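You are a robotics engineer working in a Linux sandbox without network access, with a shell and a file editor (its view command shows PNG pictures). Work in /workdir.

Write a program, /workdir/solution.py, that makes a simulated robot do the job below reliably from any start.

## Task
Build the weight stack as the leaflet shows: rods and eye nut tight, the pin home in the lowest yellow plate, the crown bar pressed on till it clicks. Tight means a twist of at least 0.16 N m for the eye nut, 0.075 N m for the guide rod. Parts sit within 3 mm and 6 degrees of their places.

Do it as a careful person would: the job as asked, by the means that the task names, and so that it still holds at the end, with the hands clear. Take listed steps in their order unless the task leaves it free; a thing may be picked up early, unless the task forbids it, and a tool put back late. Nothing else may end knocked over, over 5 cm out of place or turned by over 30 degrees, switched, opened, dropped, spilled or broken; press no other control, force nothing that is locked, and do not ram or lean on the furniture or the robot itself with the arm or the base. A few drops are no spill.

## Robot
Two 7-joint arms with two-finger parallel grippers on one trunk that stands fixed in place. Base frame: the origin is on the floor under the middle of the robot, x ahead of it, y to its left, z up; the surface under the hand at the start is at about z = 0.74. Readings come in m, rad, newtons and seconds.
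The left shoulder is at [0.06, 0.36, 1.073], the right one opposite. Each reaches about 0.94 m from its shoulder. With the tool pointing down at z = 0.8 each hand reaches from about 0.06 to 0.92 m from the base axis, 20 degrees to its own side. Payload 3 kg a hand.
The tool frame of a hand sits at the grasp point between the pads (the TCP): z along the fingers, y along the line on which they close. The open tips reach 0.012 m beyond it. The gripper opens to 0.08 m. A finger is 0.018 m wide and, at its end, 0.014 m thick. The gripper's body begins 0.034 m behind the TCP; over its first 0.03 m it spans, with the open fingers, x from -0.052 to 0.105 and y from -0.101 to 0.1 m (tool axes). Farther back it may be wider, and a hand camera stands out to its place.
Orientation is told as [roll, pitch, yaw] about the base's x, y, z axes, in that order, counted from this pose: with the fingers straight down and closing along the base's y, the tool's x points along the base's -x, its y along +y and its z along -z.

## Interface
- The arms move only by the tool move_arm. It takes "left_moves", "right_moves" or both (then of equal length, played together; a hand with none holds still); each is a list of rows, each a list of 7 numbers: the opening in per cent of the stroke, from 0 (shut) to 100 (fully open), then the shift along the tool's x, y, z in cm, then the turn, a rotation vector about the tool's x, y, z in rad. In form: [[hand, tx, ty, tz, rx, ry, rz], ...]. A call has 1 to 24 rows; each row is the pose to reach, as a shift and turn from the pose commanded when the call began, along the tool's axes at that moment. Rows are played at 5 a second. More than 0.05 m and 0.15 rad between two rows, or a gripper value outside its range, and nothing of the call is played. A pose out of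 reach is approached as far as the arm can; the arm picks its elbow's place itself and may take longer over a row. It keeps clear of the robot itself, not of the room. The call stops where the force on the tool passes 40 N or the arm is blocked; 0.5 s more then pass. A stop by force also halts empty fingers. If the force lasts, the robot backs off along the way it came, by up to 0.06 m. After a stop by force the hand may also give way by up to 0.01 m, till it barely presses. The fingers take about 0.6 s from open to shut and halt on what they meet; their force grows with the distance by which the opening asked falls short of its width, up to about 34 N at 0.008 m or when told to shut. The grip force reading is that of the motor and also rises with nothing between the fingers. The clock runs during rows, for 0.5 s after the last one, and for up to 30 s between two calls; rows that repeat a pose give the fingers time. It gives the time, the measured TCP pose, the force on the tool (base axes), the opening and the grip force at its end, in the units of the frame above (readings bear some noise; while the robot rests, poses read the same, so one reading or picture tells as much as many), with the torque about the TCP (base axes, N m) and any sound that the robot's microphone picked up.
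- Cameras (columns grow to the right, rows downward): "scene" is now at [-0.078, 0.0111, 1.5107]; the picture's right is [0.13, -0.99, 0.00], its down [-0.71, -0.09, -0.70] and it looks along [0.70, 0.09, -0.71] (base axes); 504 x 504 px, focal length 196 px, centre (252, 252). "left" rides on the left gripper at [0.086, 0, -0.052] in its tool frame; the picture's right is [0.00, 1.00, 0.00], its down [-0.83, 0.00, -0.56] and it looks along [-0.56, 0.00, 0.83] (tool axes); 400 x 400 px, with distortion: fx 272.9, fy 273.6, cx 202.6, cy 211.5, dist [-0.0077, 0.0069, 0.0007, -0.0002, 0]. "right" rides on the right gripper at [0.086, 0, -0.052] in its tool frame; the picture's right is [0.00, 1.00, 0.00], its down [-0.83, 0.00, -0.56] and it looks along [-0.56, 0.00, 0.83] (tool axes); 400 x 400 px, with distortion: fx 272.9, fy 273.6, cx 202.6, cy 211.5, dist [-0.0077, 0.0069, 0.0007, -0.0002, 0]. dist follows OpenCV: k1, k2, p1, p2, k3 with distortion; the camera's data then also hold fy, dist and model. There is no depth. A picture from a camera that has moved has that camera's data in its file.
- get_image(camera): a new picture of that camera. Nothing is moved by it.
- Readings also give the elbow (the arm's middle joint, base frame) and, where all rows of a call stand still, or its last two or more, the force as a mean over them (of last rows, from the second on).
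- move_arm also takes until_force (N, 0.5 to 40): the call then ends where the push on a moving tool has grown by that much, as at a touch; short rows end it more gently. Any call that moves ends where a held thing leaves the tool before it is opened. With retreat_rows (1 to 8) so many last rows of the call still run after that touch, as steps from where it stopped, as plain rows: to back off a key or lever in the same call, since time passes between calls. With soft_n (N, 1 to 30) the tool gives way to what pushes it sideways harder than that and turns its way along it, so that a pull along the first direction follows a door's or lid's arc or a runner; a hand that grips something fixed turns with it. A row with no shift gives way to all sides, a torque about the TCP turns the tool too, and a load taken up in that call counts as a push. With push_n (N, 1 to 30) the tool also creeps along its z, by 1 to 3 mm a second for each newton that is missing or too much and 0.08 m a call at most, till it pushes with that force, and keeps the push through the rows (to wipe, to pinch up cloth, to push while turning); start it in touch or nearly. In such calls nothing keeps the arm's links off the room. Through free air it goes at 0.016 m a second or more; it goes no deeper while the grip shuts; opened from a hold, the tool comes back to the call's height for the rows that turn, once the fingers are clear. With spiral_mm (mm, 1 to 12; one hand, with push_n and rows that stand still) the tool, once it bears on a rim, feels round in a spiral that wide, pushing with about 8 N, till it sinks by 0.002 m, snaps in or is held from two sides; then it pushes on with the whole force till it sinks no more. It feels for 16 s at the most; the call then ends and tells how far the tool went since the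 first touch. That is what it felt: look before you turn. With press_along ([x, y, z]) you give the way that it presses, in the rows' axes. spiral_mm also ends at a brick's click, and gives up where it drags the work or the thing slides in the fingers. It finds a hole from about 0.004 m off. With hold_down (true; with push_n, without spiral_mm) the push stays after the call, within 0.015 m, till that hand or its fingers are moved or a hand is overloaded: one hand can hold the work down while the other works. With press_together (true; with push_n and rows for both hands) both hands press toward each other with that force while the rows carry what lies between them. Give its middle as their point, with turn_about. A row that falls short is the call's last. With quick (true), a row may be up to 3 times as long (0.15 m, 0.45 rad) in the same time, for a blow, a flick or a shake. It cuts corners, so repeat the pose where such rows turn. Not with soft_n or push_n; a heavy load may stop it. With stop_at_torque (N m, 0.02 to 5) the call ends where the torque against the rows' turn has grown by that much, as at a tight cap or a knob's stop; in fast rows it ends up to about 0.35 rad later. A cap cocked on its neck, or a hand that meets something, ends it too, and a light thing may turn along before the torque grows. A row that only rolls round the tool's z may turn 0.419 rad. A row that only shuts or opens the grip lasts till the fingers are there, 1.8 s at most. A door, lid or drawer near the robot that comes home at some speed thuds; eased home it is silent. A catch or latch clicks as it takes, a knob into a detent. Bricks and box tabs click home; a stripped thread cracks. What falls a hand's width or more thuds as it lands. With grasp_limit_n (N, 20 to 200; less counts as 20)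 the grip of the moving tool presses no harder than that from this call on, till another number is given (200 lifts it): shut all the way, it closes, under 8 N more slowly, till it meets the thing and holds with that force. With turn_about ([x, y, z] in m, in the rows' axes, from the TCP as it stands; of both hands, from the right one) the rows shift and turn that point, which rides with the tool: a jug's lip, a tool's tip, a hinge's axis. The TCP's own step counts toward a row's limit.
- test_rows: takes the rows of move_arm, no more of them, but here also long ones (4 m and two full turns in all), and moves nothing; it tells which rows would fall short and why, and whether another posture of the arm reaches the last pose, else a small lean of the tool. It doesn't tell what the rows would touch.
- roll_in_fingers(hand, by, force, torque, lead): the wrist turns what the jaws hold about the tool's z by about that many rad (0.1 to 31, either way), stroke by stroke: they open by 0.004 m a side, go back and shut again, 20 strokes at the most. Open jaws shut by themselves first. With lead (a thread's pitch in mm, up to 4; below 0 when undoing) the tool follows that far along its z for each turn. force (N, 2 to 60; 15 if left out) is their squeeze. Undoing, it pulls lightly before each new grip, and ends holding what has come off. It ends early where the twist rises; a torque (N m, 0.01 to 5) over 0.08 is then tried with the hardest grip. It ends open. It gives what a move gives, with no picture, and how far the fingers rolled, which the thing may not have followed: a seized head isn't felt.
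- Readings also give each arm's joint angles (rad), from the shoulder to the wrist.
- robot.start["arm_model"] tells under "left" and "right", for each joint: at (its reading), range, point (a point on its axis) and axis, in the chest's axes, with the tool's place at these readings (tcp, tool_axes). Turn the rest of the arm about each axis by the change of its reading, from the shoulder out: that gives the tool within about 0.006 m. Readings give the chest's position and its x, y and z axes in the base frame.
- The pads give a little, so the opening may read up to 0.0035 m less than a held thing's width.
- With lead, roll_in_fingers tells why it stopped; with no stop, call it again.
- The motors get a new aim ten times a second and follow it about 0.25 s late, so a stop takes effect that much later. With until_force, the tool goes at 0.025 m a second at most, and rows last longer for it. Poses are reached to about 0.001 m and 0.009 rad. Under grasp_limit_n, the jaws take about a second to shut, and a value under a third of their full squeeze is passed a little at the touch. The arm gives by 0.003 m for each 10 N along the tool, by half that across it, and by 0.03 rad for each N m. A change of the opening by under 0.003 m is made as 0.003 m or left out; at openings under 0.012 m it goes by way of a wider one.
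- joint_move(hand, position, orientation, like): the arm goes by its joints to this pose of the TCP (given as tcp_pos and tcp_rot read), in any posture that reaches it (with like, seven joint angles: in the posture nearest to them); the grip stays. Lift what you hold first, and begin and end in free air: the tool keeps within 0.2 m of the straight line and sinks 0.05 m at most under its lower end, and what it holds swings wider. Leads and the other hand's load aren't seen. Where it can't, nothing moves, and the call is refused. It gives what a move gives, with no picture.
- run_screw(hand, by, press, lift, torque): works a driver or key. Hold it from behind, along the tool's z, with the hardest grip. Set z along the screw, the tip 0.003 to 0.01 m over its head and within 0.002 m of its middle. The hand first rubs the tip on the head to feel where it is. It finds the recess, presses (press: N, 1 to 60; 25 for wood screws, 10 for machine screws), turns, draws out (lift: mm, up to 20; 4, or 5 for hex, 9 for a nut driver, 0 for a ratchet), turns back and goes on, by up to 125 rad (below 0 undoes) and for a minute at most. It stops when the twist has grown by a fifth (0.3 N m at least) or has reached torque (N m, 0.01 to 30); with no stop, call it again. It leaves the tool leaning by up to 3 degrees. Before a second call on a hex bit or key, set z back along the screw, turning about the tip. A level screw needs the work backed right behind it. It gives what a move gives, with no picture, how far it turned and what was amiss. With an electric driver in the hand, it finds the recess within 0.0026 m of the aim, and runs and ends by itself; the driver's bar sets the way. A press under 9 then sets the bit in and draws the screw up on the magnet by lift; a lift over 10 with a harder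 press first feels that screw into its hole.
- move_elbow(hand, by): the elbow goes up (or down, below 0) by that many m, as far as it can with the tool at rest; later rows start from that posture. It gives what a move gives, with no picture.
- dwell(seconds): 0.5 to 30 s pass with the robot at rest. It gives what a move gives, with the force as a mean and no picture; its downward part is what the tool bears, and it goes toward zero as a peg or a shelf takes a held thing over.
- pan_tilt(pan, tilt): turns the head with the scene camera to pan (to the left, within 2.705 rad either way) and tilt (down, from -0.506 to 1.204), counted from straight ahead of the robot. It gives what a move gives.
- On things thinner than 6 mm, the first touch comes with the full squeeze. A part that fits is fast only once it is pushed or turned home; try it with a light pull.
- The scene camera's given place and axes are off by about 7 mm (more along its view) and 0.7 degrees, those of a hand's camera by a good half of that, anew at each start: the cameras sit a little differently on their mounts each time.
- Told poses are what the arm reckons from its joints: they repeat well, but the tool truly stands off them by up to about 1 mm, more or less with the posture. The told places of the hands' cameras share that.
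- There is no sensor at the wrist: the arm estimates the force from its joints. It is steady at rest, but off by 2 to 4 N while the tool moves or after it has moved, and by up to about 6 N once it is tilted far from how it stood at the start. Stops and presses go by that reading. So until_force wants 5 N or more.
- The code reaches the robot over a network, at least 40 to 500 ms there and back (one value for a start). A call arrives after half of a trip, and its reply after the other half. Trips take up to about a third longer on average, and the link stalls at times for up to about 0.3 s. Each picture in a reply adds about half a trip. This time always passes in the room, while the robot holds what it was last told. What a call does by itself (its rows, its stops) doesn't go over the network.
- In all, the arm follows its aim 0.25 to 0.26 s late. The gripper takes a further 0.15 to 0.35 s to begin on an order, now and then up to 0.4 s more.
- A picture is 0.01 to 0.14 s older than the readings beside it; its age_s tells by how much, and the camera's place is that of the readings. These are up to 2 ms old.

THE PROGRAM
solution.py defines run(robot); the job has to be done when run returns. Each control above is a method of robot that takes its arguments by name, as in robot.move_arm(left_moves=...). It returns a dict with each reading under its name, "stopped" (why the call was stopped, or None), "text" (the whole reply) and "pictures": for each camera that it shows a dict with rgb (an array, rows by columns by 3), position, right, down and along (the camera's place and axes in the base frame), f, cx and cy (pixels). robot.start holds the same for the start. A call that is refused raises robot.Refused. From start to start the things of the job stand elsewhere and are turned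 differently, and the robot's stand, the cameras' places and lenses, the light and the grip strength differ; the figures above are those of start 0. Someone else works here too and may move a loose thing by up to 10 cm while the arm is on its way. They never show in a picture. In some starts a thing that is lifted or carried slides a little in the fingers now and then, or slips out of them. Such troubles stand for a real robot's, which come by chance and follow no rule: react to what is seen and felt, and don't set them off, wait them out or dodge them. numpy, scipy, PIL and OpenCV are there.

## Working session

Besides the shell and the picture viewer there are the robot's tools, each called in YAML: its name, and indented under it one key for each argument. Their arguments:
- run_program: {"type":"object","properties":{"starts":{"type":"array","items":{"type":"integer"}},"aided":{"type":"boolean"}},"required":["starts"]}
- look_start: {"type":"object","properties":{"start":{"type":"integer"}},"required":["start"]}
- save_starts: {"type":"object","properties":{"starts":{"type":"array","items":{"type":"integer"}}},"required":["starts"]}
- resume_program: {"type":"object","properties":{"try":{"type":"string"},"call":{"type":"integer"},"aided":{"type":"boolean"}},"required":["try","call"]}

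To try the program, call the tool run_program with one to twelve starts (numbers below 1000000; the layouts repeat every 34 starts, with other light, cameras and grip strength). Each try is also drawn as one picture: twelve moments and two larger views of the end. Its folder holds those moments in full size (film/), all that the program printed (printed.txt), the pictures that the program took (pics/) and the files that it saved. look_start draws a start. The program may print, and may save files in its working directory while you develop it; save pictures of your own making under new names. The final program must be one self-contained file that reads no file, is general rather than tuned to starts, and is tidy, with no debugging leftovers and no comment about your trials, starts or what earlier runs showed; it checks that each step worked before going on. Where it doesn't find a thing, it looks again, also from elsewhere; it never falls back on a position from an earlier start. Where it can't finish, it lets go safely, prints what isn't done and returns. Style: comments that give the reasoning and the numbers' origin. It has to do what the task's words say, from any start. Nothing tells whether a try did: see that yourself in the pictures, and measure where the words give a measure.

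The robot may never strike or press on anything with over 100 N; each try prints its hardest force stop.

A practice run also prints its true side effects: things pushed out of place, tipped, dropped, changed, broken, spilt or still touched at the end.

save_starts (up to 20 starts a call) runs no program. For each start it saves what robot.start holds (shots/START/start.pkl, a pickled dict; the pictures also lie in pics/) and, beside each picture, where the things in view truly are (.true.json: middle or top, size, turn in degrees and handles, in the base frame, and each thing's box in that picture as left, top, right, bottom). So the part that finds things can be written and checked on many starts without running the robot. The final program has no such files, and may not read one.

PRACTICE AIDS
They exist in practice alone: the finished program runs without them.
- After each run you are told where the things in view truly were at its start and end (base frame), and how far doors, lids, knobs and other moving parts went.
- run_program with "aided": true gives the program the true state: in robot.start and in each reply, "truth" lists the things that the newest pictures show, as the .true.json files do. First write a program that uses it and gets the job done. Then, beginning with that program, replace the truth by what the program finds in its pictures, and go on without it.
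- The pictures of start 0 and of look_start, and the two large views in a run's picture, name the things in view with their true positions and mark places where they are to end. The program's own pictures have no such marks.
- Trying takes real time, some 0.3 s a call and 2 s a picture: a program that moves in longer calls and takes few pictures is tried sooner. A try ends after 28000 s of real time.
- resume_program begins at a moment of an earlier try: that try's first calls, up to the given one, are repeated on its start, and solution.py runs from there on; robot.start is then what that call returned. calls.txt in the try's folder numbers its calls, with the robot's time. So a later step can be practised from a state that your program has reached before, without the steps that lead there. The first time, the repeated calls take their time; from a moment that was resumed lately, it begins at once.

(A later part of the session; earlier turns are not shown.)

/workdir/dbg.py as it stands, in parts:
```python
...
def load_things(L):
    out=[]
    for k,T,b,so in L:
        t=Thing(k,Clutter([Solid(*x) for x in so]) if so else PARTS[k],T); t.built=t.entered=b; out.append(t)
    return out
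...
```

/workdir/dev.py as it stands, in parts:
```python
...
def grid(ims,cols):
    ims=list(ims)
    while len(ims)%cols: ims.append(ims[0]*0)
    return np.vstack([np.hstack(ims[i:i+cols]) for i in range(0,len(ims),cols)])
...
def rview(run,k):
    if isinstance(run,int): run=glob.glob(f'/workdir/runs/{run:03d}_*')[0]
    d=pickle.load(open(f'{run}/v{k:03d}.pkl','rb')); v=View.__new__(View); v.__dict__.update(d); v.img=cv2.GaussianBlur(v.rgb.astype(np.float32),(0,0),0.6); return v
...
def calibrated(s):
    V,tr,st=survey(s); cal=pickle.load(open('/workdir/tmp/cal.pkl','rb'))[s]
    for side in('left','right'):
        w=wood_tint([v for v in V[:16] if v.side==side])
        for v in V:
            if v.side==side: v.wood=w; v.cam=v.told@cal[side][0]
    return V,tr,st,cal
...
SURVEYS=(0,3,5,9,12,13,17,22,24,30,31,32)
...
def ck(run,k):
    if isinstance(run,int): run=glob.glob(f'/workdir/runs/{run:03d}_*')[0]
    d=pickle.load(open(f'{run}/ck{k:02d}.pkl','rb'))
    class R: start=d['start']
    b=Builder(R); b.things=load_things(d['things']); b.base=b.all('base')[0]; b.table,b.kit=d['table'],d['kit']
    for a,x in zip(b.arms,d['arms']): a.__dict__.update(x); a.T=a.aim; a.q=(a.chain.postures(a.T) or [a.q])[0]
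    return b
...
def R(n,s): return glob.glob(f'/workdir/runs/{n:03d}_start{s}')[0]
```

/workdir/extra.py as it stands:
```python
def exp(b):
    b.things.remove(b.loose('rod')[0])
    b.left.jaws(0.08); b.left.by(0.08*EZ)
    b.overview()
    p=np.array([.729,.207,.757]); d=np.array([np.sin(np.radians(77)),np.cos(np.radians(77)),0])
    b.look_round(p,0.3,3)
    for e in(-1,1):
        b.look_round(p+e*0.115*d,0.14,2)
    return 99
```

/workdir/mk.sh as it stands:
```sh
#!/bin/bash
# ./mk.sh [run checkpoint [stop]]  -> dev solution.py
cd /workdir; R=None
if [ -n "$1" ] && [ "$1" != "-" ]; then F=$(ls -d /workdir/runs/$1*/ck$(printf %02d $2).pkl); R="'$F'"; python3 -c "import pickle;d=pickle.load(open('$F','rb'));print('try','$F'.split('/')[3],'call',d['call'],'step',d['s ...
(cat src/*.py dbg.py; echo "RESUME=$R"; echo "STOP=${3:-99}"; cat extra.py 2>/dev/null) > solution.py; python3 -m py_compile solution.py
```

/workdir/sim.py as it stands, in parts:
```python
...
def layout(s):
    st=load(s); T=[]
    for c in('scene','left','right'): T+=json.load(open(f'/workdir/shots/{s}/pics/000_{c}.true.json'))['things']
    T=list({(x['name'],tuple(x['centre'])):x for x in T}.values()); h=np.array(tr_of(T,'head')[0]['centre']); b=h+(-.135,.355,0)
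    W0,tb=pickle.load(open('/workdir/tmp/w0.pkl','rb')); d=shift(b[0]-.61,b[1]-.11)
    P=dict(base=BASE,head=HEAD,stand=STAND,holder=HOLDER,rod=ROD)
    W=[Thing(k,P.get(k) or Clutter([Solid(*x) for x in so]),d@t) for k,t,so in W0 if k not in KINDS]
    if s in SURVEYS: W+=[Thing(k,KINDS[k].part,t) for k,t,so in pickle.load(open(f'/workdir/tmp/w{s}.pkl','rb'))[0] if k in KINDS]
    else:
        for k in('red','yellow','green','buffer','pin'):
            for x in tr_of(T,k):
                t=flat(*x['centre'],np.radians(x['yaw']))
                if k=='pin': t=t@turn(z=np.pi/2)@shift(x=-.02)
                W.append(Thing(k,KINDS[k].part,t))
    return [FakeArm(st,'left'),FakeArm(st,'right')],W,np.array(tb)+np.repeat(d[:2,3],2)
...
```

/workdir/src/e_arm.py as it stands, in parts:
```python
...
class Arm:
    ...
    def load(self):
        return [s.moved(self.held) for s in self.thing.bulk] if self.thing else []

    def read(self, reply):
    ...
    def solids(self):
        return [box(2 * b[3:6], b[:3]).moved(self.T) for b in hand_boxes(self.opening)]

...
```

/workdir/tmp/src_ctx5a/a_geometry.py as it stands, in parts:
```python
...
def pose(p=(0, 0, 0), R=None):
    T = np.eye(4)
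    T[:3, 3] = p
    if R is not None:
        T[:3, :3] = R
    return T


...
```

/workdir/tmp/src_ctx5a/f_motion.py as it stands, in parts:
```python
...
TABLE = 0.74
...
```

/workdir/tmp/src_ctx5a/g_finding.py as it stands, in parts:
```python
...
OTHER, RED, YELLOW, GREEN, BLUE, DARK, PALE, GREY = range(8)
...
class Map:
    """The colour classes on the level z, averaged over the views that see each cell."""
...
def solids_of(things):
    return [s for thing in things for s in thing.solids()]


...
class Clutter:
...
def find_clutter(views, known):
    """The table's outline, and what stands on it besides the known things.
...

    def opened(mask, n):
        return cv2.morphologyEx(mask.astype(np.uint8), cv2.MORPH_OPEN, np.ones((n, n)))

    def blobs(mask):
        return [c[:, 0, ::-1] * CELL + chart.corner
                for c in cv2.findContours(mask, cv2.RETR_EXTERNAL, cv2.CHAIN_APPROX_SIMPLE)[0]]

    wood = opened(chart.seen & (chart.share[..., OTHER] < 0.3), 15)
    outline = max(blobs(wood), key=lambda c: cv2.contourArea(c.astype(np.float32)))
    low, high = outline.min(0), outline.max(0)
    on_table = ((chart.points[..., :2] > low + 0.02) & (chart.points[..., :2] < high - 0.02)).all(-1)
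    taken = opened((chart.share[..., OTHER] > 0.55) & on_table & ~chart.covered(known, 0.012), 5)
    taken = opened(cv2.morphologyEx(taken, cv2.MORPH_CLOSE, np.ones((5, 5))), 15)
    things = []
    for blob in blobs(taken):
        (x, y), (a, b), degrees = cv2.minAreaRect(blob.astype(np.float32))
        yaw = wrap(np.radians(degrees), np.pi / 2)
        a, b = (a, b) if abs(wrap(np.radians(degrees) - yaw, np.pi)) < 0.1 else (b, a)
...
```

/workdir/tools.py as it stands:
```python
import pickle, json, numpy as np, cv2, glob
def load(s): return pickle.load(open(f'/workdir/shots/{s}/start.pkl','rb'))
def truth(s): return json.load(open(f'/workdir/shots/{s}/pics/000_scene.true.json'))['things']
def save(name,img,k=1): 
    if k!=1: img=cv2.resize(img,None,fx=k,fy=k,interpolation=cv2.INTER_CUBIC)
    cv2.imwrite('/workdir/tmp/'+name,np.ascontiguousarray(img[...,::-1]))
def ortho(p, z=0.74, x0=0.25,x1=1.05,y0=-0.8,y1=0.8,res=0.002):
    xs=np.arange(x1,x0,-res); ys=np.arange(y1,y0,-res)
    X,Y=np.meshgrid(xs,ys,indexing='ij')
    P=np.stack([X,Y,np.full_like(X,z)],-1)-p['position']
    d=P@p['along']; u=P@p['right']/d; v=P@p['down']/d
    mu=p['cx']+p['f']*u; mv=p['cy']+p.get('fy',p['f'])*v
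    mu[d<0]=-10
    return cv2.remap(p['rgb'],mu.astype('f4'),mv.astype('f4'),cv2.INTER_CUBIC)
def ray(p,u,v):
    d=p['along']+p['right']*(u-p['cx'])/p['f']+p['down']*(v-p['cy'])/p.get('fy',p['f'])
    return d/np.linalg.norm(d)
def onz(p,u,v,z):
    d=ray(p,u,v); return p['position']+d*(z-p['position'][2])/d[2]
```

```bash
cd /workdir; cat src/l_steps.py
```

```text
# ----------------------------------------------------------------------------------------------
# The leaflet's steps
# ----------------------------------------------------------------------------------------------
# The tool's yaw from the rods' line within which the hand's body sinks between the rods.
WINDOW = 0.87


class Builder(Fitting):
    """Each step has two halves: entering the part, and driving it home. The second can be repeated."""

    def find_thread(self, arm, entered):
        """Lower the part into the thread's lead-in, where it rests 7.5 mm above its place; on the rim it is 11."""
        for _ in range(3):
            arm.feel(shift(z=-0.010) @ arm.aim, 5, 0.002)
            LOG("touch", arm.thing.kind, ((arm.T @ arm.held)[:3, 3] - entered[:3, 3]) * 1000, arm.force)
            if (arm.T @ arm.held)[2, 3] < entered[2, 3]:
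                return
            arm.play([arm.aim] * 2, push_n=6, spiral_mm=3)
        raise Trouble(f"the {arm.thing.kind} does not find its thread")

    def try_thread(self, arm):
        """A light pull tells whether the thread has caught."""
        if arm.feel(shift(z=0.004) @ arm.aim, 5, 0.001):
            raise Trouble(f"the {arm.thing.kind}'s thread has not caught")
        arm.thing.entered = True

    def enter_rod(self, arm, goal):
        foot = apply(goal, -(ROD_LENGTH - 0.011) * EZ)  # the mouth of the hole

        def upright(height):
            """The tool's pose with the rod upright and its end so high over the mouth."""
            P = arm.aim @ arm.held
            return frame(foot + (ROD_LENGTH + height) * EZ, EZ, P[:3, 0]) @ inv(arm.held)

        self.travel(arm, *[pose(foot + (ROD_LENGTH + 0.015) * EZ - R @ arm.held[:3, 3], R)
                           for R in (rot(a * EZ) @ DOWN for a in (0, 0.5, -0.5))])
        arm.way_out = arm.aim
        arm.settle(upright(0.006), MM)
        self.line_up(arm, [self.base] + self.built("rod"), foot, foot + 0.04 * EZ, 0.22, (1.0, 0.8))
        arm.settle(upright(0.002), point=apply(arm.held, -ROD_LENGTH * EZ))
        self.find_thread(arm, shift(z=0.0093) @ goal)
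        arm.roll(3.0, 0.13)
        arm.jaws(0)
        self.try_thread(arm)

    def tighten_rod(self, arm, rod, goal):
        if not arm.thing:
            self.grasp(arm, rod, tool_pose(rod.p - 0.024 * EZ), 0.035, 0.06 * EZ)
        arm.thing, rod.T, arm.way_out = None, goal, shift(z=0.06) @ arm.aim
        # 0.13 N m leaves a margin over the task's 0.075. The thread takes six turns, a call about three.
        if not any(arm.roll(31, 0.13) for _ in range(3)):
            raise Trouble("the rod does not come tight")
        arm.jaws(0.035)
        arm.leave()

    def thread(self, arm, goal, entry, depth):
        """Set the held part over the rods, `entry` above its place, and lead it down by `depth`."""
        thing, rods = arm.thing, self.built("rod")
        spins = np.arange(16) * np.pi / 8 if thing.part is BUFFER else (0, np.pi)
        places = [shift(z=entry) @ goal @ turn(z=a) for a in spins]
        bare = Space(arm, self.around(), arm.opening + 0.014)
        # The camera goes to the arm's own side, which leaves the other side to the other hand.
        for P in sorted(places, key=lambda P: -arm.sign * (P @ inv(arm.held))[1, 0]):
            G = P @ inv(arm.held)
            if bare.hand(shift(z=-depth) @ G) >= -0.003 and self.reach(arm, [shift(z=0.055) @ G @ shift(y=0.04)]) is not None:
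                break
        else:
            raise Trouble(f"no way to bring the {thing.kind} over the rods")
        arm.play([arm.aim])
        views = [arm.look()]
        hidden = [s.moved(arm.T) for s in arm.load]
        arm.go(shift(z=0.055) @ G @ shift(y=-0.04), hold=2)
        arm.check_hold()
        views.append(arm.look())
        self.anchor(views, [Thing("rod", ROD_TOP, t.T) for t in rods], np.append(goal[:2, 3], rods[0].p[2]),
                    hidden + [s.moved(arm.T) for s in arm.load])
        self.regard(arm, views[1:])
        G = P @ inv(arm.held)
        arm.go(shift(z=0.02) @ G, 0.02, hold=0)
        arm.way_out = arm.aim
        arm.settle(G, point=apply(arm.held, -0.131 * EZ * (thing.part is HEAD)))
        return shift(z=-depth) @ G

    def enter_on_rods(self, arm, goal):
        """A plate or buffer goes from 10 mm over the rods' tops to well down their shafts."""
        self.sink(arm, self.thread(arm, goal, self.built("rod")[0].p[2] + 0.010 - goal[2, 3], 0.041))
        arm.thing.entered = True

    def enter_head(self, arm, goal):
        # The stem's end, 131 mm down, enters the stack before the plate meets the rods.
        self.sink(arm, self.thread(arm, goal, 0.127, 0.067))
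        arm.thing.entered = True

    def let_slide(self, arm, thing, goal):
        """A rubber buffer is left to slide down its rod; if it has stuck, it is led down."""
        if not arm.thing:
            return self.hand_down(arm, thing, goal)
        arm.release(0.04)
        thing.T = goal
        arm.leave(shift(z=0.07) @ arm.aim)

    def hand_down(self, arm, thing, goal):
        """The hand from above cannot follow a plate down the rods, so the other takes it by its end."""
        helper, reach = self.other(arm), 0.058
        if thing.part is BUFFER:
            helper, reach = self.left if goal[1, 3] > self.base.p[1] else self.right, 0.008
        if arm.thing:
            thing.T = arm.T @ arm.held
        else:
            self.park(self.other(helper))
        outward, helper.grip = goal[:3, 0] * np.sign(goal[1, 0]) * helper.sign, 0.05
        space = Space(helper, self.around(thing) + [self.other(helper).without_load()], helper.grip)
        for lean in (0.26, 0.17, 0.08):
            G = frame(thing.p + reach * outward + 0.004 * EZ, -np.cos(lean) * outward - np.sin(lean) * EZ, EZ)
            if space.hand(G) >= -0.003 and self.reach(helper, [pose(0.07 * outward) @ G]) is not None:
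                break
        else:
            raise Trouble(f"the {helper.side} hand cannot get at the {thing.kind}")
        helper.way_out = helper.aim
        helper.go(G, 0.015)
        helper.jaws(KINDS["buffer"].squeeze * (thing.part is BUFFER))
        LOG("helper grip", helper.opening, helper.squeeze, helper.force)
        if arm.thing:
            arm.release(0.05)
            arm.leave(shift(z=0.08) @ arm.aim)
        # Down to 3 mm over its place, or as far as the table lets the hand go.
        space, q, drop = Space(helper, self.around(thing), 0.05), helper.q, 0
        while drop < thing.p[2] - goal[2, 3] - 0.0045:
            q = helper.chain.inverse(shift(z=-drop - 0.003) @ G, q)
            if q is None or space.clearance(q) < -0.002:
                break
            drop += 0.003
        helper.way_out, thing.T = None, goal
        try:
            helper.feel(shift(z=-drop) @ helper.aim, 14)
            LOG("lowered", helper.T[2, 3] - 0.004 - goal[2, 3], helper.force)
        finally:
            helper.jaws(0.05)
            helper.by(0.07 * outward + 0.02 * EZ, hold=1)
        return helper.look()

    def enter_pin(self, arm, goal):
        pin, way = arm.thing, goal[:3, 0]
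        hole, plates = apply(goal, 0.011 * EX), self.built("red", "yellow")[-5:]

        def out_by(length):
            return pose(-length * way) @ goal @ inv(arm.held)

        self.travel(arm, out_by(0.06))
        arm.way_out = arm.aim
        arm.settle(out_by(0.046), MM)
        view = arm.look()
        self.anchor([view], plates, hole, pin.at(arm.T @ arm.held).solids())
        self.regard(arm, [view])
        arm.settle(out_by(0.042), point=apply(arm.held, PIN_TIP * EX))
        # The hand's body lets the 40 mm shaft go in by 16 mm. Let go there, the knob droops.
        self.sink(arm, out_by(0.024), way)
        pin.entered = True
        arm.release(0.034)
        mouth, hanging, view = pose(hole, goal[:3, :3]), Group((PIN, shift(x=-0.035))), arm.look()
        self.anchor([view], plates, hole, pin.solids())
        T = search(hanging, mouth, view, {4: span(0.2, 0.02), 5: span(0.1, 0.02)})[0]
        f = close_fit(hanging, T, [view], (0.001, 0, 0, 0, 0.1, 0.1), 0.001)
        LOG("hanging", f.share, (f.T[:3, 3] - hole) * 1000, rotvec(inv(mouth) @ f.T))
        if f.share < 0.5:
            raise Trouble("the pin is not seen in its hole")
        pin.T = f.T @ shift(x=-0.035)

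    def push_pin(self, arm, pin, goal):
        """Leaning back by 41 degrees, the hand can follow the knob right up to the plate."""
        way, droop = goal[:3, 0], rotvec(inv(goal) @ pin.T)[1]
        G = tool_pose(apply(pin.T, -0.007 * EX), yaw_of(goal), droop - 0.72)
        self.grasp(arm, pin, G, 0.034, 0.02 * EZ - 0.05 * way)
        arm.settle(pose(way * ((pin.p - goal[:3, 3]) @ way)) @ goal @ inv(arm.held))
        for force in (8, 14, 20, 26):
            short = (goal[:3, 3] - (arm.aim @ arm.held)[:3, 3]) @ way
            arm.feel(pose(way * (short + 0.016)) @ arm.aim, force, 0.002)
            LOG("pin push", ((arm.T @ arm.held)[:3, 3] - goal[:3, 3]) * 1000, arm.force)
            if force > 8 and (goal[:3, 3] - (arm.T @ arm.held)[:3, 3]) @ way < 0.002:
                break
        arm.release(0.034)
        pin.T = goal
        arm.leave()

    def pass_nut(self, arm):
        """A lying nut is taken by its collar; turned upright, the other hand can take it by the ring."""
        helper, nut = self.other(arm), arm.thing
        self.park(helper)
        helper.grip = 0.018
        ring_top = shift(z=RING_AT + 0.0175)
        places = [flat(self.base.p[0] - back, y, 1.0, yaw) for back in (0.1, 0.18) for y in (0, arm.sign * -0.1)
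                  for yaw in np.arange(16) * np.pi / 8]
        for P in sorted(places, key=lambda P: (P @ inv(arm.held))[:3, 2] @ (-0.5, arm.sign, 0)):
            if self.reach(arm, [P @ inv(arm.held)], twists=(0, 1.5, -1.5)) is not None:
                break
        else:
            raise Trouble("no room to pass the nut over")
        arm.check_hold()
        nut.T = arm.T @ arm.held
        G = self.travel(helper, *[shift(z=0.035) @ nut.T @ ring_top @ pose(R=rot(a * EZ) @ DOWN) for a in (0, np.pi)])
        on_nut = inv(nut.T) @ shift(z=-0.035) @ G
        view = helper.look()
        f = close_fit(NUT, nut.T, [view], [0.002] * 3 + [0.1, 0.03, 0.03], 0.003, arm.solids())
        LOG("pass", f.share, (f.T[:3, 3] - nut.p) * 1000, rotvec(inv(nut.T) @ f.T))
        nut.T = f.T
        helper.settle(f.T @ shift(z=0.025) @ on_nut)
        helper.way_out = helper.aim
        if not helper.feel(f.T @ shift(z=-0.025) @ inv(f.T) @ helper.aim, 7):
            raise Trouble("the fingers met the nut's ring")
        helper.take(nut)
        helper.check_hold()
        arm.thing = None
        arm.jaws(0.034)
        arm.go(arm.aim @ shift(z=-0.06), 0.02)
        helper.leave()
        self.park(arm)
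        nut.resting = flat(0, 0, TABLE) @ NUT_RESTS[0]
        return helper

    def enter_nut(self, arm, goal):
        """The thread takes six turns: begun at this angle, the ring comes home inside the window."""
        if arm.opening > 0.012:
            arm = self.pass_nut(arm)
        nut, mouth, rods = arm.thing, goal[:3, 3] + 0.012 * EZ, yaw_of(self.base.T)

        def upright(height, yaw):
            P = frame(goal[:3, 3] + height * EZ, EZ, (tool_pose(mouth, rods + yaw) @ arm.held)[:3, 0])
            return P @ inv(arm.held)

        self.travel(arm, upright(0.06, np.pi / 2))
        arm.way_out = arm.aim
        arm.settle(upright(0.017, np.pi / 2), MM)
        self.line_up(arm, self.built("head", "rod"), mouth, mouth, 0.25, (1.25, 1.05))
        arm.settle(upright(0.014, 0.25), point=apply(arm.held, -COLLAR * EZ))
        self.find_thread(arm, shift(z=0.0095) @ goal)
        axis = pose((arm.T @ arm.held)[:3, 3])
        arm.play([axis @ turn(z=-a) @ inv(axis) @ arm.aim for a in np.linspace(0, 0.25 + WINDOW, 14)], push_n=4)
        LOG("nut turned", ((arm.T @ arm.held)[:3, 3] - goal[:3, 3]) * 1000, arm.force)
        self.try_thread(arm)
        nut.T, self.free_strokes = flat(*goal[:3, 3], rods - WINDOW), 11

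    def tighten_nut(self, arm, nut, goal):
        """Half a turn at a time, since the jaws can only hold the ring by its flat sides.

        Over the rods the hand's body lets the pads reach just the ring's top. That runs the nut down,
        but the final twist wants the deeper grip that the window between the rods allows.
        """
        rods, top = yaw_of(self.base.T), self.built("rod")[0].p[2]

        def hand(yaw, depth):
            return tool_pose((*goal[:2, 3], top - depth), rods + yaw)

        def swing(start, end, depth, step):
            arm.play([hand(a, depth) for a in np.linspace(start, end, int(abs(end - start) / step) + 2)])

        def hand_yaw():
            return wrap(yaw_of(arm.T) - np.pi - rods)

        def take_ring(yaw, depth):
            arm.way_out = hand(yaw, 0.005)
            arm.jaws(0.016)
            swing(hand_yaw(), yaw, 0.017, 0.4)
            if not arm.feel(hand(yaw, depth), 8, 0.004):
                raise Trouble("the fingers came down on the nut's ring")
            arm.jaws(0)
            LOG("ring", yaw, arm.opening, arm.force, (arm.T[:3, 3] - goal[:3, 3]) * 1000, arm.q[6])
            if not 0.004 < arm.opening < 0.012:
                raise Trouble("the fingers missed the nut's ring")

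        if not arm.thing:
            arm.grip = 0.016
            self.travel(arm, hand(0, 0.005))
        arm.thing, tight = None, 0
        for _ in range(22):
            yaw = (yaw_of(nut.T) - rods + WINDOW - 0.2) % np.pi - WINDOW + 0.2
            inside = yaw < WINDOW + 0.05
            if not tight:
                take_ring(yaw, 0.040 if inside and not self.free_strokes else 0.0315)
            if self.free_strokes:
                self.free_strokes -= 1
                swing(yaw, -WINDOW, 0.0315, 0.25)
            else:
                # 0.22 N m leaves a margin over the task's 0.16. The pads wind up, so it is asked for twice.
                by = 0.2 if tight else min(1.5, yaw + WINDOW if inside else yaw - WINDOW)
                tight = tight + 1 if arm.roll(by, 0.22) else 0
                LOG("roll", yaw, by, hand_yaw(), tight, arm.opening, arm.T[2, 3] - top)
            nut.T = flat(*goal[:3, 3], rods + hand_yaw())
            if tight == 2:
                arm.jaws(0.016)
                arm.leave(shift(z=0.07) @ arm.aim)
                return
        raise Trouble("the nut does not come tight")

    def enter_crown(self, arm, goal):
        # It rests on the spigots' catches 2 mm above its place.
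        self.sink(arm, self.thread(arm, goal, 0.015, 0.011))
        arm.thing.entered = True

    def press_crown(self, arm, crown, goal):
        if not arm.thing:
            self.grasp(arm, crown, tool_pose(crown.p + 0.004 * EZ, yaw_of(self.base.T)), 0.05, 0.05 * EZ)
        for force in (8, 15, 22, 28, 34, 34):
            clicked = arm.clicked  # one more push after the click makes sure of both rods
            # The arm gives by half a millimetre for each newton.
            arm.feel(shift(z=goal[2, 3] - 0.022 - (arm.aim @ arm.held)[2, 3]) @ arm.aim, force, 0.0015)
            LOG("crown push", ((arm.T @ arm.held)[:3, 3] - goal[:3, 3]) * 1000, arm.force)
            if clicked:
                break
        else:
            raise Trouble("the crown bar does not click")
        arm.release(0.05)
        crown.T = goal
        arm.leave(shift(z=0.05) @ arm.aim)

    def clear_hands(self):
        """Get the hands out of tight places. Returns what they have lost or had to let go."""
        gone = []

        def let_go(arm):
            gone.append(arm.thing)
            arm.release(min(STROKE, arm.opening + 0.012))

        for arm in self.arms:
            arm.play([arm.aim])
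            if not arm.thing and arm.squeeze > 2 or arm.thing and (arm.thing.entered or not arm.holds()):
                let_go(arm)
        if self.left.thing and self.left.thing is self.right.thing:
            let_go(min(self.arms, key=lambda arm: arm.opening))
        for arm in self.arms:
            if not arm.leave(until_force=15):
                let_go(arm)
                arm.leave()
        return [t for t in gone if t and all(t is not arm.thing for arm in self.arms)]

    def recover(self, goal=None):
        """After trouble: empty the hands, and find again what they have lost."""
        lost = self.clear_hands()
        for arm in self.arms:
            if arm.thing and arm.thing.kind in KINDS:
                self.put_aside(arm)
        for thing in lost:
            # What slipped over its place may well have gone in.
            thing.entered |= goal is not None and norm((thing.p - goal[:3, 3])[:2]) < 0.03
            if not thing.entered:
                self.seek(thing)

    def step(self, kind, place, enter, drive, thing=None):
        """Build in a part of this kind, or go on with the given one."""
        arm, troubled = self.nearer(self.base.p), thing is not None
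        for _ in range(7):
            goal = self.base.T @ place
            try:
                if troubled:
                    self.recover(goal)
                if troubled and thing and thing.entered:
                    if self.sits(arm, thing, goal) and drive in (self.hand_down, self.let_slide):
                        break
                    if not thing.entered:
                        self.seek(thing)
                if not (thing and thing.entered):
                    arm = self.fetch(kind)
                    thing = arm.thing
                    enter(arm, goal)
                    arm = next((a for a in self.arms if a.thing), arm)
                if self.sits(arm, thing, goal, drive(arm, thing, goal)):
                    break
                thing.entered = True
                raise Trouble("it is not seen at its place")
            except Trouble as trouble:
                LOG("TROUBLE", kind, trouble)
                print(f"{kind}: {trouble}; trying again")
                troubled = True
        else:
            raise Hopeless(f"the {kind} could not be put in its place")
        thing.built = True

    def keep_pin_home(self):
        """Nothing holds the pin in its hole, so it is looked at again in each later picture of the stack."""
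        goal = self.base.T @ PIN_PLACE
        for pin in self.built("pin"):
            pin.built = False
            try:
                pin.built = self.sits(self.nearer(pin.p), pin, goal, self.latest)
            except Trouble as trouble:
                print(f"looking at the pin: {trouble}")
            if not pin.built:
                print("the pin is not seen home any more")
                pin.entered = True
                self.step("pin", PIN_PLACE, self.enter_pin, self.push_pin, pin)

    def plan(self):
        steps = [("rod", T, self.enter_rod, self.tighten_rod) for T in ROD_PLACES]
        steps += [("buffer", T, self.enter_on_rods, self.let_slide) for T in LOW_BUFFERS]
        steps += [(colour, T, self.enter_on_rods, self.hand_down) for colour, T in zip(COLOURS, PLATE_PLACES)]
        steps += [("head", HEAD_PLACE, self.enter_head, self.hand_down), ("pin", PIN_PLACE, self.enter_pin, self.push_pin),
                  ("nut", NUT_PLACE, self.enter_nut, self.tighten_nut)]
        steps += [("buffer", T, self.enter_on_rods, self.let_slide) for T in HIGH_BUFFERS]
        return steps + [("crown", CROWN_PLACE, self.enter_crown, self.press_crown)]

    def prepare(self):
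        for troubled in range(6):
            try:
                if troubled:
                    self.recover()
                return self.clear_site()
            except Trouble as trouble:
                LOG("TROUBLE", trouble)
                print(f"clearing the site: {trouble}; trying again")
```

```bash
cd /workdir; ls runs/036_start0/*.pkl | wc -l; python3 show.py 36 4 1.0 16-22; cat show.py; cat lg.sh
```

```text
23
exec(open('/workdir/dev.py').read())
run=R(*map(int,sys.argv[1].split("_"))) if "_" in sys.argv[1] else int(sys.argv[1]); cols=int(sys.argv[2]); k=float(sys.argv[3]); ims=[]
for a in sys.argv[4:]:
    for i in (range(int(a.split('-')[0]),int(a.split('-')[1])+1) if '-' in a else [int(a)]):
        try: v=rview(run,i)
        except FileNotFoundError: continue
        im=cv2.resize(np.ascontiguousarray(v.rgb[::-1,::-1]),None,fx=k,fy=k,interpolation=cv2.INTER_CUBIC if k>=1 else cv2.INTER_AREA); cv2.putText(im,f'{i}{v.side[0]}',(3,16),0,.6,(255,0,0),2); ims.append(im)
save('a.png',grid(ims,cols))
#!/bin/bash
# lg.sh run start pattern before after
grep -v -e '^  ' -e '^Traceback' runs/$(printf %03d $1)_start$2/log.txt | sed -e "s/; the commanded pose is now the measured one//; s/ (the readings are from after the stop)//" | grep -m${6:-1} -B$4 -A$5 -e "$3" | cut -c1-200
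```

View /workdir/tmp/a.png

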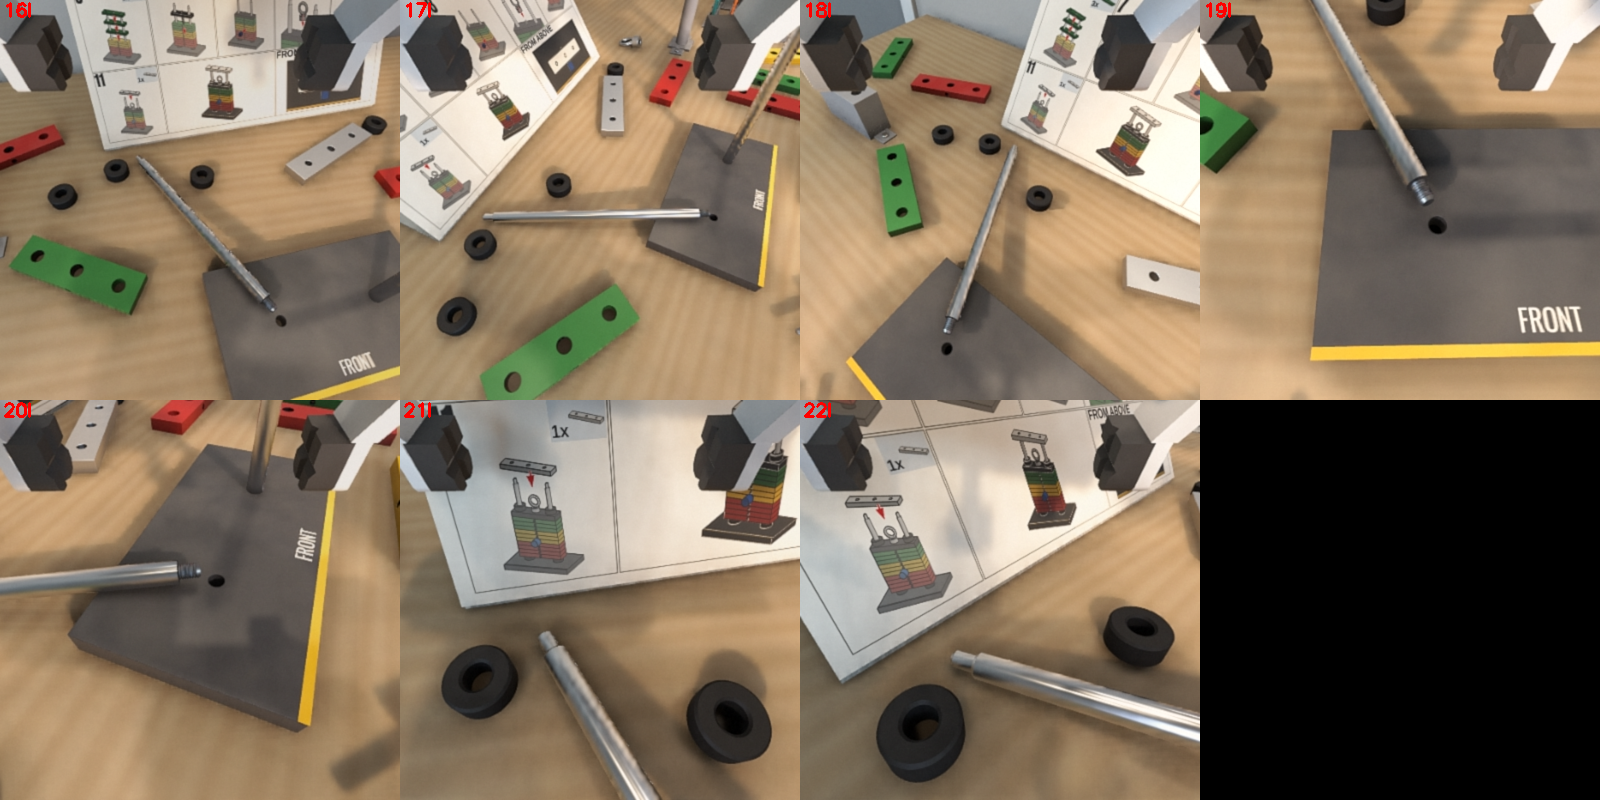

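```bash
cd /workdir; cat > tmp/z.py <<'E'
exec(open('/workdir/dev.py').read())
ims=[]
for k,(x,y) in ((19,(222,190)),(20,(188,172)),(21,(150,245)),(22,(168,262))):
    v=rview(36,k); im=np.ascontiguousarray(v.rgb[::-1,::-1])[y-30:y+30,x-30:x+30]
    ims.append(cv2.resize(im,(400,400),interpolation=cv2.INTER_CUBIC))
save('a.png',grid(ims,4))
E
python3 tmp/z.py
```

```text
(no output)
```

View /workdir/tmp/a.png

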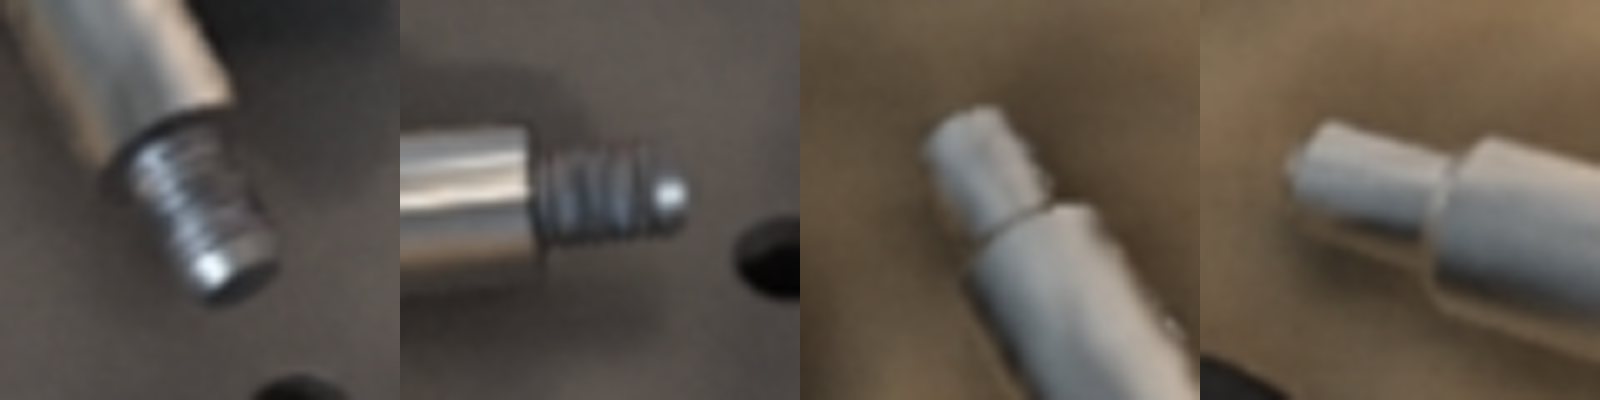

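```bash
cd /workdir; rm -f extra.py; for s in 0 2 4 6 7 8 10 13 21 22 30 31; do echo "== $s $(grep -c confirm runs/035_start$s/log.txt) confirms; $(ls -l --time-style=+%H:%M runs/035_start$s/v000.pkl runs/035_start$s/log.txt | awk '{print $6}' | tr '\n' ' ') $(grep checkpoint runs/035_start$s/log.txt | tail -1 | cut -c1-70)"; grep -B1 -A0 -e "left the tool" -e "bad hold" runs/035_start$s/log.txt | grep -v '^--' | cut -c1-210; done; head -c 1500 runs/035_start30/calls.txt | tail -c 600
```

```text
== 0 3 confirms; 04:39 04:33      if k>=k0 and k<STOP: LOG('--- step',k,s[0]); b.step(*s); (k>15 and
== 2 28 confirms; 05:06 04:33      if k>=k0 and k<STOP: LOG('--- step',k,s[0]); b.step(*s); (k>15 and
[508 1234s v91] confirm yellow 0.9854 [-0.769  0.692  0.   ]
[513 1242s v91]    !! move_arm stopped in row 3 (right hand): the held thing left the tool; the commanded pose is now the measured one
[513 1242s v91] TROUBLE yellow right arm: stopped in row 3 (right hand): the held thing left the tool; the commanded pose is now the measured one
[593 1403s v102] confirm green 1 [-0.354 -0.02   0.   ]
[599 1412s v102]    !! move_arm stopped in row 3 (right hand): the held thing left the tool; the commanded pose is now the measured one
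[599 1412s v102] TROUBLE green right arm: stopped in row 3 (right hand): the held thing left the tool; the commanded pose is now the measured one
[758 1694s v127] confirm nut 0.54066867 [-0.546 -0.133 -0.576]
[762 1701s v127] bad hold nut left 0.0221 31.9 [0.481 0.054 0.756]
== 4 36 confirms; 05:17 04:33      if k>=k0 and k<STOP: LOG('--- step',k,s[0]); b.step(*s); (k>15 and
[236 849s v50] confirm buffer 0.9355 [ 0.35  -0.274  0.   ]
[241 859s v50]    !! move_arm stopped in row 2 (right hand): the held thing left the tool; the commanded pose is now the measured one
[241 859s v50] TROUBLE buffer right arm: stopped in row 2 (right hand): the held thing left the tool; the commanded pose is now the measured one
[247 866s v51] confirm buffer 0.9081 [-0.0038 -0.2836  0.    ]
[251 874s v51]    !! move_arm stopped in row 2 (right hand): the held thing left the tool; the commanded pose is now the measured one
[251 874s v51] TROUBLE buffer right arm: stopped in row 2 (right hand): the held thing left the tool; the commanded pose is now the measured one
[257 882s v52] confirm buffer 0.9677 [ 0.07  -0.342  0.   ]
[260 889s v52]    !! move_arm stopped in row 2 (right hand): the held thing left the tool; the commanded pose is now the measured one
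[260 889s v52] TROUBLE buffer right arm: stopped in row 2 (right hand): the held thing left the tool; the commanded pose is now the measured one
[728 1884s v112] confirm nut 0.55652916 [-0.439  0.355 -0.336]
[731 1892s v112] bad hold nut right 0.0222 24 [ 0.787 -0.303  0.758]
== 6 13 confirms; 04:52 04:34      if k>=k0 and k<STOP: LOG('--- step',k,s[0]); b.step(*s); (k>15 and
[218 771s v50] confirm buffer 0.9452 [ 0.746 -0.027  0.   ]
[222 779s v50]    !! move_arm stopped in row 2 (left hand): the held thing left the tool; the commanded pose is now the measured one
[222 779s v50] TROUBLE buffer left arm: stopped in row 2 (left hand): the held thing left the tool; the commanded pose is now the measured one
== 7 21 confirms; 04:57 04:33      if k>=k0 and k<STOP: LOG('--- step',k,s[0]); b.step(*s); (k>15 and
== 8 14 confirms; 04:44 04:33      if k>=k0 and k<STOP: LOG('--- step',k,s[0]); b.step(*s); (k>15 and
== 10 12 confirms; 04:48 04:34      if k>=k0 and k<STOP: LOG('--- step',k,s[0]); b.step(*s); (k>15 and
== 13 15 confirms; 04:53 04:34      if k>=k0 and k<STOP: LOG('--- step',k,s[0]); b.step(*s); (k>15 and
== 21 18 confirms; 04:44 04:33      if k>=k0 and k<STOP: LOG('--- step',k,s[0]); b.step(*s); (k>15 and
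[104 168s v34] confirm nut 0.57000023 [ 0.1306 -0.0487 -0.1073]
[108 176s v34] bad hold nut left 0.0222 40.2 [ 0.77  -0.029  0.756]
== 22 31 confirms; 05:21 04:33      if k>=k0 and k<STOP: LOG('--- step',k,s[0]); b.step(*s); (k>15 and
[463 1530s v81]    !! move_arm stops so far: 1, the hardest at 40 N | stopped in row 9 (left hand): touch
[465 1533s v81]    !! move_arm stops so far: 1, the hardest at 40 N | stopped in row 3 (left hand): the held thing left the tool; the commanded pose is now the measured one
[465 1533s v81] TROUBLE red left arm: stopped in row 3 (left hand): the held thing left the tool; the commanded pose is now the measured one
[629 1914s v103] confirm green 0.9708 [ 0.631 -1.118  0.   ]
[637 1930s v103]    !! move_arm stops so far: 1, the hardest at 40 N | stopped in row 5 (left hand): the held thing left the tool; the commanded pose is now the measured one
[637 1930s v103] TROUBLE green left arm: stopped in row 5 (left hand): the held thing left the tool; the commanded pose is now the measured one
[898 2547s v154] confirm buffer 0.8839 [0.484 0.171 0.   ]
[904 2559s v154]    !! move_arm stops so far: 1, the hardest at 40 N | stopped in row 2 (right hand): the held thing left the tool; the commanded pose is now the measured one
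[904 2559s v154] TROUBLE nut right arm: stopped in row 2 (right hand): the held thing left the tool; the commanded pose is now the measured one
[910 2597s v155] confirm buffer 0.9113 [-0.283 -0.998  0.   ]
[914 2606s v155]    !! move_arm stops so far: 1, the hardest at 40 N | stopped in row 2 (right hand): the held thing left the tool; the commanded pose is now the measured one
[914 2606s v155] TROUBLE nut right arm: stopped in row 2 (right hand): the held thing left the tool; the commanded pose is now the measured one
== 30 3 confirms; 04:39 04:33      if k>=k0 and k<STOP: LOG('--- step',k,s[0]); b.step(*s); (k>15 and
[160 435s v41] fixture rod 0.9079 0.9167 [ 0.215 -0.006  0.805] [ 0.0004  0.0006 -0.0247]
[168 449s v41]    !! move_arm stopped in row 7 (left hand): the held thing left the tool; the commanded pose is now the measured one
[168 449s v41] TROUBLE rod left arm: stopped in row 7 (left hand): the held thing left the tool; the commanded pose is now the measured one
== 31 23 confirms; 04:58 04:34      if k>=k0 and k<STOP: LOG('--- step',k,s[0]); b.step(*s); (k>15 and
[665 1521s v120] fixture head 0.7455 0.7578 [-0.569  0.271  1.1  ] [-0.0071  0.0016  0.0009]
[671 1534s v120]    !! move_arm heard: thud | stops so far: 1, the hardest at 40 N | stopped in row 11 (right hand): the held thing left the tool; the commanded pose is now the measured one
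[671 1534s v120] TROUBLE green right arm: stopped in row 11 (right hand): the held thing left the tool; the commanded pose is now the measured one
 64.8 s move_arm
49 65.0 s get_image
50 67.0 s move_arm
51 67.2 s get_image
52 69.7 s move_arm
53 73.3 s move_arm
54 76.8 s move_arm
55 78.6 s move_arm
56 78.7 s get_image
57 82.2 s move_arm
58 82.3 s get_image
59 84.6 s move_arm
60 84.8 s get_image
61 87.3 s move_arm
62 87.4 s get_image
63 89.5 s move_arm
64 89.6 s get_image
65 91.7 s move_arm
66 91.8 s get_image
67 94.3 s move_arm
68 98.0 s move_arm
69 107.2 s move_arm
70 108.0 s move_arm
71 113.8 s move_arm
72 116.6 s move_arm
73 116.7 s get_image
74 118.1 s move_arm
75 120.7 s move_arm
76 122.1 s move_arm
77 123.4 s move_arm
78 129.1 s mov
```

```bash
cd /workdir
cat >> dev.py <<'E'
def overview_views(run,first=0):
    b=ck(run,1); V=[rview(run,k) for k in range(first,first+16)]
    for v in V:
        a=b.left if v.side=='left' else b.right; v.wood=a.wood
        if first==0: v.cam=pose(a.bias)@v.told@a.fix
    return b,V
E
cat > tmp/tb.py <<'E'
exec(open('/workdir/dev.py').read())
ims=[]
for s in (6,7,31):
    b,V=overview_views(R(35,s)); known=[t for t in b.things if t.kind not in('clutter','wall','nut')]
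    chart = Map(V, TABLE + 0.004, solids=solids_of(t for t in known if t.top > TABLE + 0.03))
    wood=cv2.morphologyEx((chart.seen & (chart.share[..., OTHER] < 0.3)).astype('u1'), cv2.MORPH_OPEN, np.ones((15, 15)))
    im=np.dstack([chart.share[...,OTHER]*255,wood*120,~chart.seen*200]).astype('u1'); ims.append(im[::-1,::-1]); print(s,np.round(b.table,2),b.base.p)
save('a.png',grid(ims,3))
E
python3 tmp/tb.py
```

```text
6 [0.28 1.07 0.07 0.69] [0.6101 0.1102 0.7495]
7 [ 0.28  1.07 -0.72  0.49] [ 0.6102 -0.0891  0.7491]
31 [ 0.33  1.11 -0.72  0.64] [0.6596 0.0601 0.7493]
```

View /workdir/tmp/a.png

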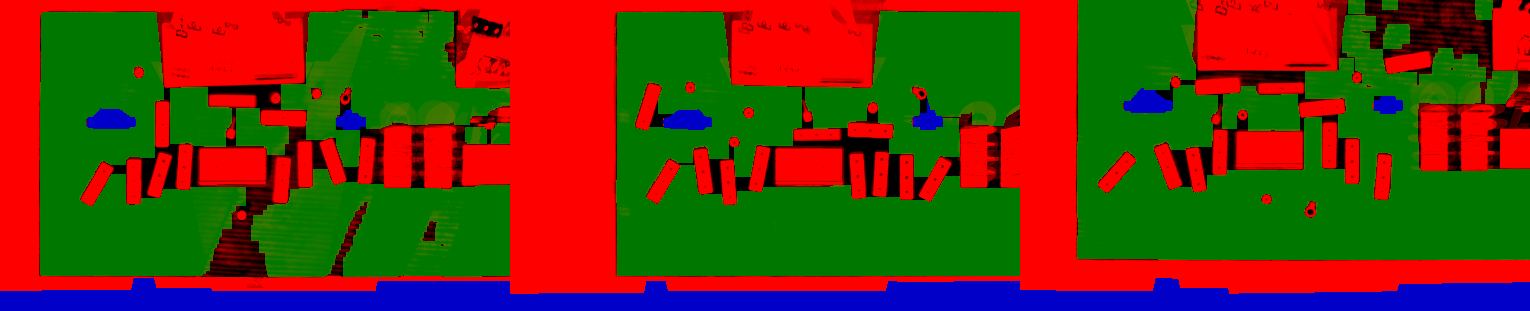

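```bash
cd /workdir; python3 - <<'E'
import re
p='src/g_finding.py'; s=open(p).read()
s=s.replace('''    wood = opened(chart.seen & (chart.share[..., OTHER] < 0.3), 15)
    outline = max(blobs(wood), key=lambda c: cv2.contourArea(c.astype(np.float32)))
''','''    # Rows of parts and bands of sunlight may cut the bare wood into several patches.
    wood = opened(chart.seen & (cv2.blur(chart.share[..., OTHER], (5, 5)) < 0.45), 15)
    outline = np.vstack([c for c in blobs(wood) if cv2.contourArea(c.astype(np.float32)) > 0.015])
''')
open(p,'w').write(s)
E
cat > tmp/tb.py <<'E'
exec(open('/workdir/dev.py').read())
def show(s,V,known,base):
    tb,cl=find_clutter(V,known); print(s,np.round(np.array(tb)-np.repeat(base[:2],2),2),[(*(t.p-base)[:2].round(2).tolist(),*(t.part.solids[0].half[:2]*2).round(2).tolist()) for t in cl[:-1]])
for s in (0,2,4,6,7,8,10,13,21,22,30,31):
    b,V=overview_views(R(35,s)); show(s,V,[t for t in b.things if t.kind not in('clutter','wall','nut')],b.base.p)
for s in SURVEYS:
    V,tr,st,cal=calibrated(s); W=load_things([(k,t,False,so) for k,t,so in pickle.load(open(f'/workdir/tmp/w{s}.pkl','rb'))[0]])
    show(s,V[:16],[t for t in W if t.kind not in('clutter','wall','nut')],W[0].p)
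E
python3 tmp/tb.py
```

```text
0 [-0.33  0.46 -0.83  0.57] [(0.35, -0.02, 0.1, 0.43), (0.34, -0.74, 0.1, 0.14), (0.01, -0.75, 0.12, 0.12), (0.03, -0.49, 0.19, 0.08), (0.03, -0.61, 0.19, 0.08)]
2 [-0.33  0.47 -0.68  0.58] [(0.33, -0.03, 0.1, 0.43), (0.03, -0.5, 0.18, 0.09), (0.03, -0.62, 0.18, 0.09)]
4 [-0.32  0.47 -0.78  0.58] [(0.34, -0.72, 0.1, 0.09), (0.34, -0.01, 0.1, 0.42), (0.01, -0.73, 0.12, 0.07), (0.03, -0.49, 0.18, 0.08), (0.03, -0.62, 0.18, 0.09)]
6 [-0.33  0.47 -0.83  0.58] [(0.35, -0.0, 0.1, 0.43), (0.32, -0.74, 0.16, 0.14), (0.0, -0.75, 0.13, 0.13), (0.03, -0.49, 0.19, 0.09), (0.03, -0.62, 0.19, 0.09)]
7 [-0.33  0.47 -0.63  0.58] [(0.34, 0.02, 0.1, 0.44), (0.03, -0.49, 0.19, 0.09)]
8 [-0.32  0.46 -0.83  0.58] [(0.35, -0.0, 0.1, 0.43), (0.34, -0.74, 0.1, 0.14), (0.01, -0.75, 0.12, 0.12), (0.03, -0.49, 0.19, 0.08), (0.03, -0.61, 0.19, 0.08)]
10 [-0.32  0.47 -0.78  0.58] [(0.35, 0.01, 0.1, 0.42), (0.34, -0.71, 0.1, 0.09), (0.0, -0.73, 0.12, 0.07), (0.03, -0.49, 0.18, 0.08), (0.03, -0.61, 0.18, 0.08)]
13 [-0.33  0.45 -0.78  0.58] [(0.34, -0.71, 0.1, 0.09), (0.33, 0.02, 0.1, 0.43), (0.01, -0.73, 0.12, 0.07), (0.04, -0.49, 0.2, 0.09), (0.04, -0.62, 0.2, 0.09)]
21 [-0.33  0.45 -0.73  0.58] [(0.33, 0.03, 0.1, 0.43), (0.04, -0.5, 0.2, 0.08), (0.04, -0.63, 0.2, 0.11)]
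22 [-0.33  0.46 -0.83  0.58] [(0.34, 0.02, 0.1, 0.43), (0.34, -0.74, 0.1, 0.14), (0.01, -0.75, 0.12, 0.12), (0.03, -0.49, 0.19, 0.08), (0.03, -0.62, 0.19, 0.09)]
30 [-0.33  0.45 -0.73  0.58] [(0.33, -0.01, 0.1, 0.42), (0.04, -0.49, 0.2, 0.09), (0.04, -0.63, 0.2, 0.11)]
31 [-0.33  0.45 -0.78  0.58] [(0.33, 0.01, 0.1, 0.42), (0.33, -0.72, 0.1, 0.09), (0.0, -0.73, 0.12, 0.07), (0.04, -0.5, 0.2, 0.08), (0.04, -0.62, 0.2, 0.1)]
0 [-0.33  0.46 -0.83  0.57] [(0.35, -0.02, 0.1, 0.43), (0.34, -0.74, 0.1, 0.14), (0.0, -0.75, 0.12, 0.12), (0.03, -0.49, 0.19, 0.08), (0.03, -0.61, 0.19, 0.08)]
3 [-0.32  0.47 -0.73  0.58] [(0.34, -0.03, 0.1, 0.43), (0.03, -0.5, 0.18, 0.09), (0.03, -0.62, 0.18, 0.1)]
5 [-0.33  0.47 -0.68  0.58] [(0.35, -0.01, 0.1, 0.41), (0.03, -0.5, 0.18, 0.09), (0.02, -0.62, 0.18, 0.09)]
9 [-0.32  0.47 -0.88  0.57] [(0.35, -0.76, 0.1, 0.2), (0.34, 0.01, 0.1, 0.44), (0.01, -0.78, 0.12, 0.17), (0.03, -0.5, 0.18, 0.09), (0.03, -0.62, 0.18, 0.09)]
12 [-0.33  0.46 -0.83  0.58] [(0.35, -0.74, 0.1, 0.14), (0.33, 0.02, 0.1, 0.43), (0.0, -0.75, 0.12, 0.12), (0.03, -0.49, 0.19, 0.08), (0.03, -0.62, 0.19, 0.08)]
13 [-0.33  0.45 -0.78  0.58] [(0.35, -0.71, 0.1, 0.09), (0.33, 0.02, 0.1, 0.43), (0.01, -0.73, 0.12, 0.07), (0.04, -0.5, 0.2, 0.08), (0.04, -0.62, 0.2, 0.1)]
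17 [-0.32  0.47 -0.78  0.58] [(0.35, 0.01, 0.1, 0.42), (0.34, -0.71, 0.1, 0.09), (0.01, -0.73, 0.12, 0.07), (0.02, -0.49, 0.18, 0.09), (0.02, -0.62, 0.18, 0.09)]
22 [-0.33  0.46 -0.83  0.58] [(0.34, 0.01, 0.1, 0.43), (0.33, -0.74, 0.1, 0.14), (0.01, -0.75, 0.12, 0.12), (0.03, -0.5, 0.19, 0.09), (0.03, -0.62, 0.19, 0.09)]
24 [-0.33  0.45 -0.78  0.58] [(0.33, 0.01, 0.1, 0.43), (0.33, -0.72, 0.1, 0.09), (0.0, -0.73, 0.12, 0.07), (0.04, -0.49, 0.2, 0.09), (0.04, -0.62, 0.2, 0.1)]
30 [-0.33  0.45 -0.73  0.58] [(0.33, -0.01, 0.1, 0.42), (0.04, -0.49, 0.2, 0.09), (0.04, -0.63, 0.2, 0.11)]
31 [-0.33  0.45 -0.78  0.58] [(0.34, 0.01, 0.1, 0.43), (0.34, -0.72, 0.1, 0.09), (0.01, -0.73, 0.12, 0.07), (0.04, -0.5, 0.2, 0.08), (0.04, -0.62, 0.2, 0.1)]
32 [-0.33  0.46 -0.88  0.58] [(0.34, 0.04, 0.1, 0.45), (0.34, -0.76, 0.1, 0.19), (0.0, -0.78, 0.12, 0.17), (0.03, -0.49, 0.19, 0.09), (0.03, -0.62, 0.19, 0.08)]
```

```bash
cd /workdir; printf 'def exp(b):\n    return 99\n' > extra.py; ./mk.sh; rm extra.py
```

```text
(no output)
```

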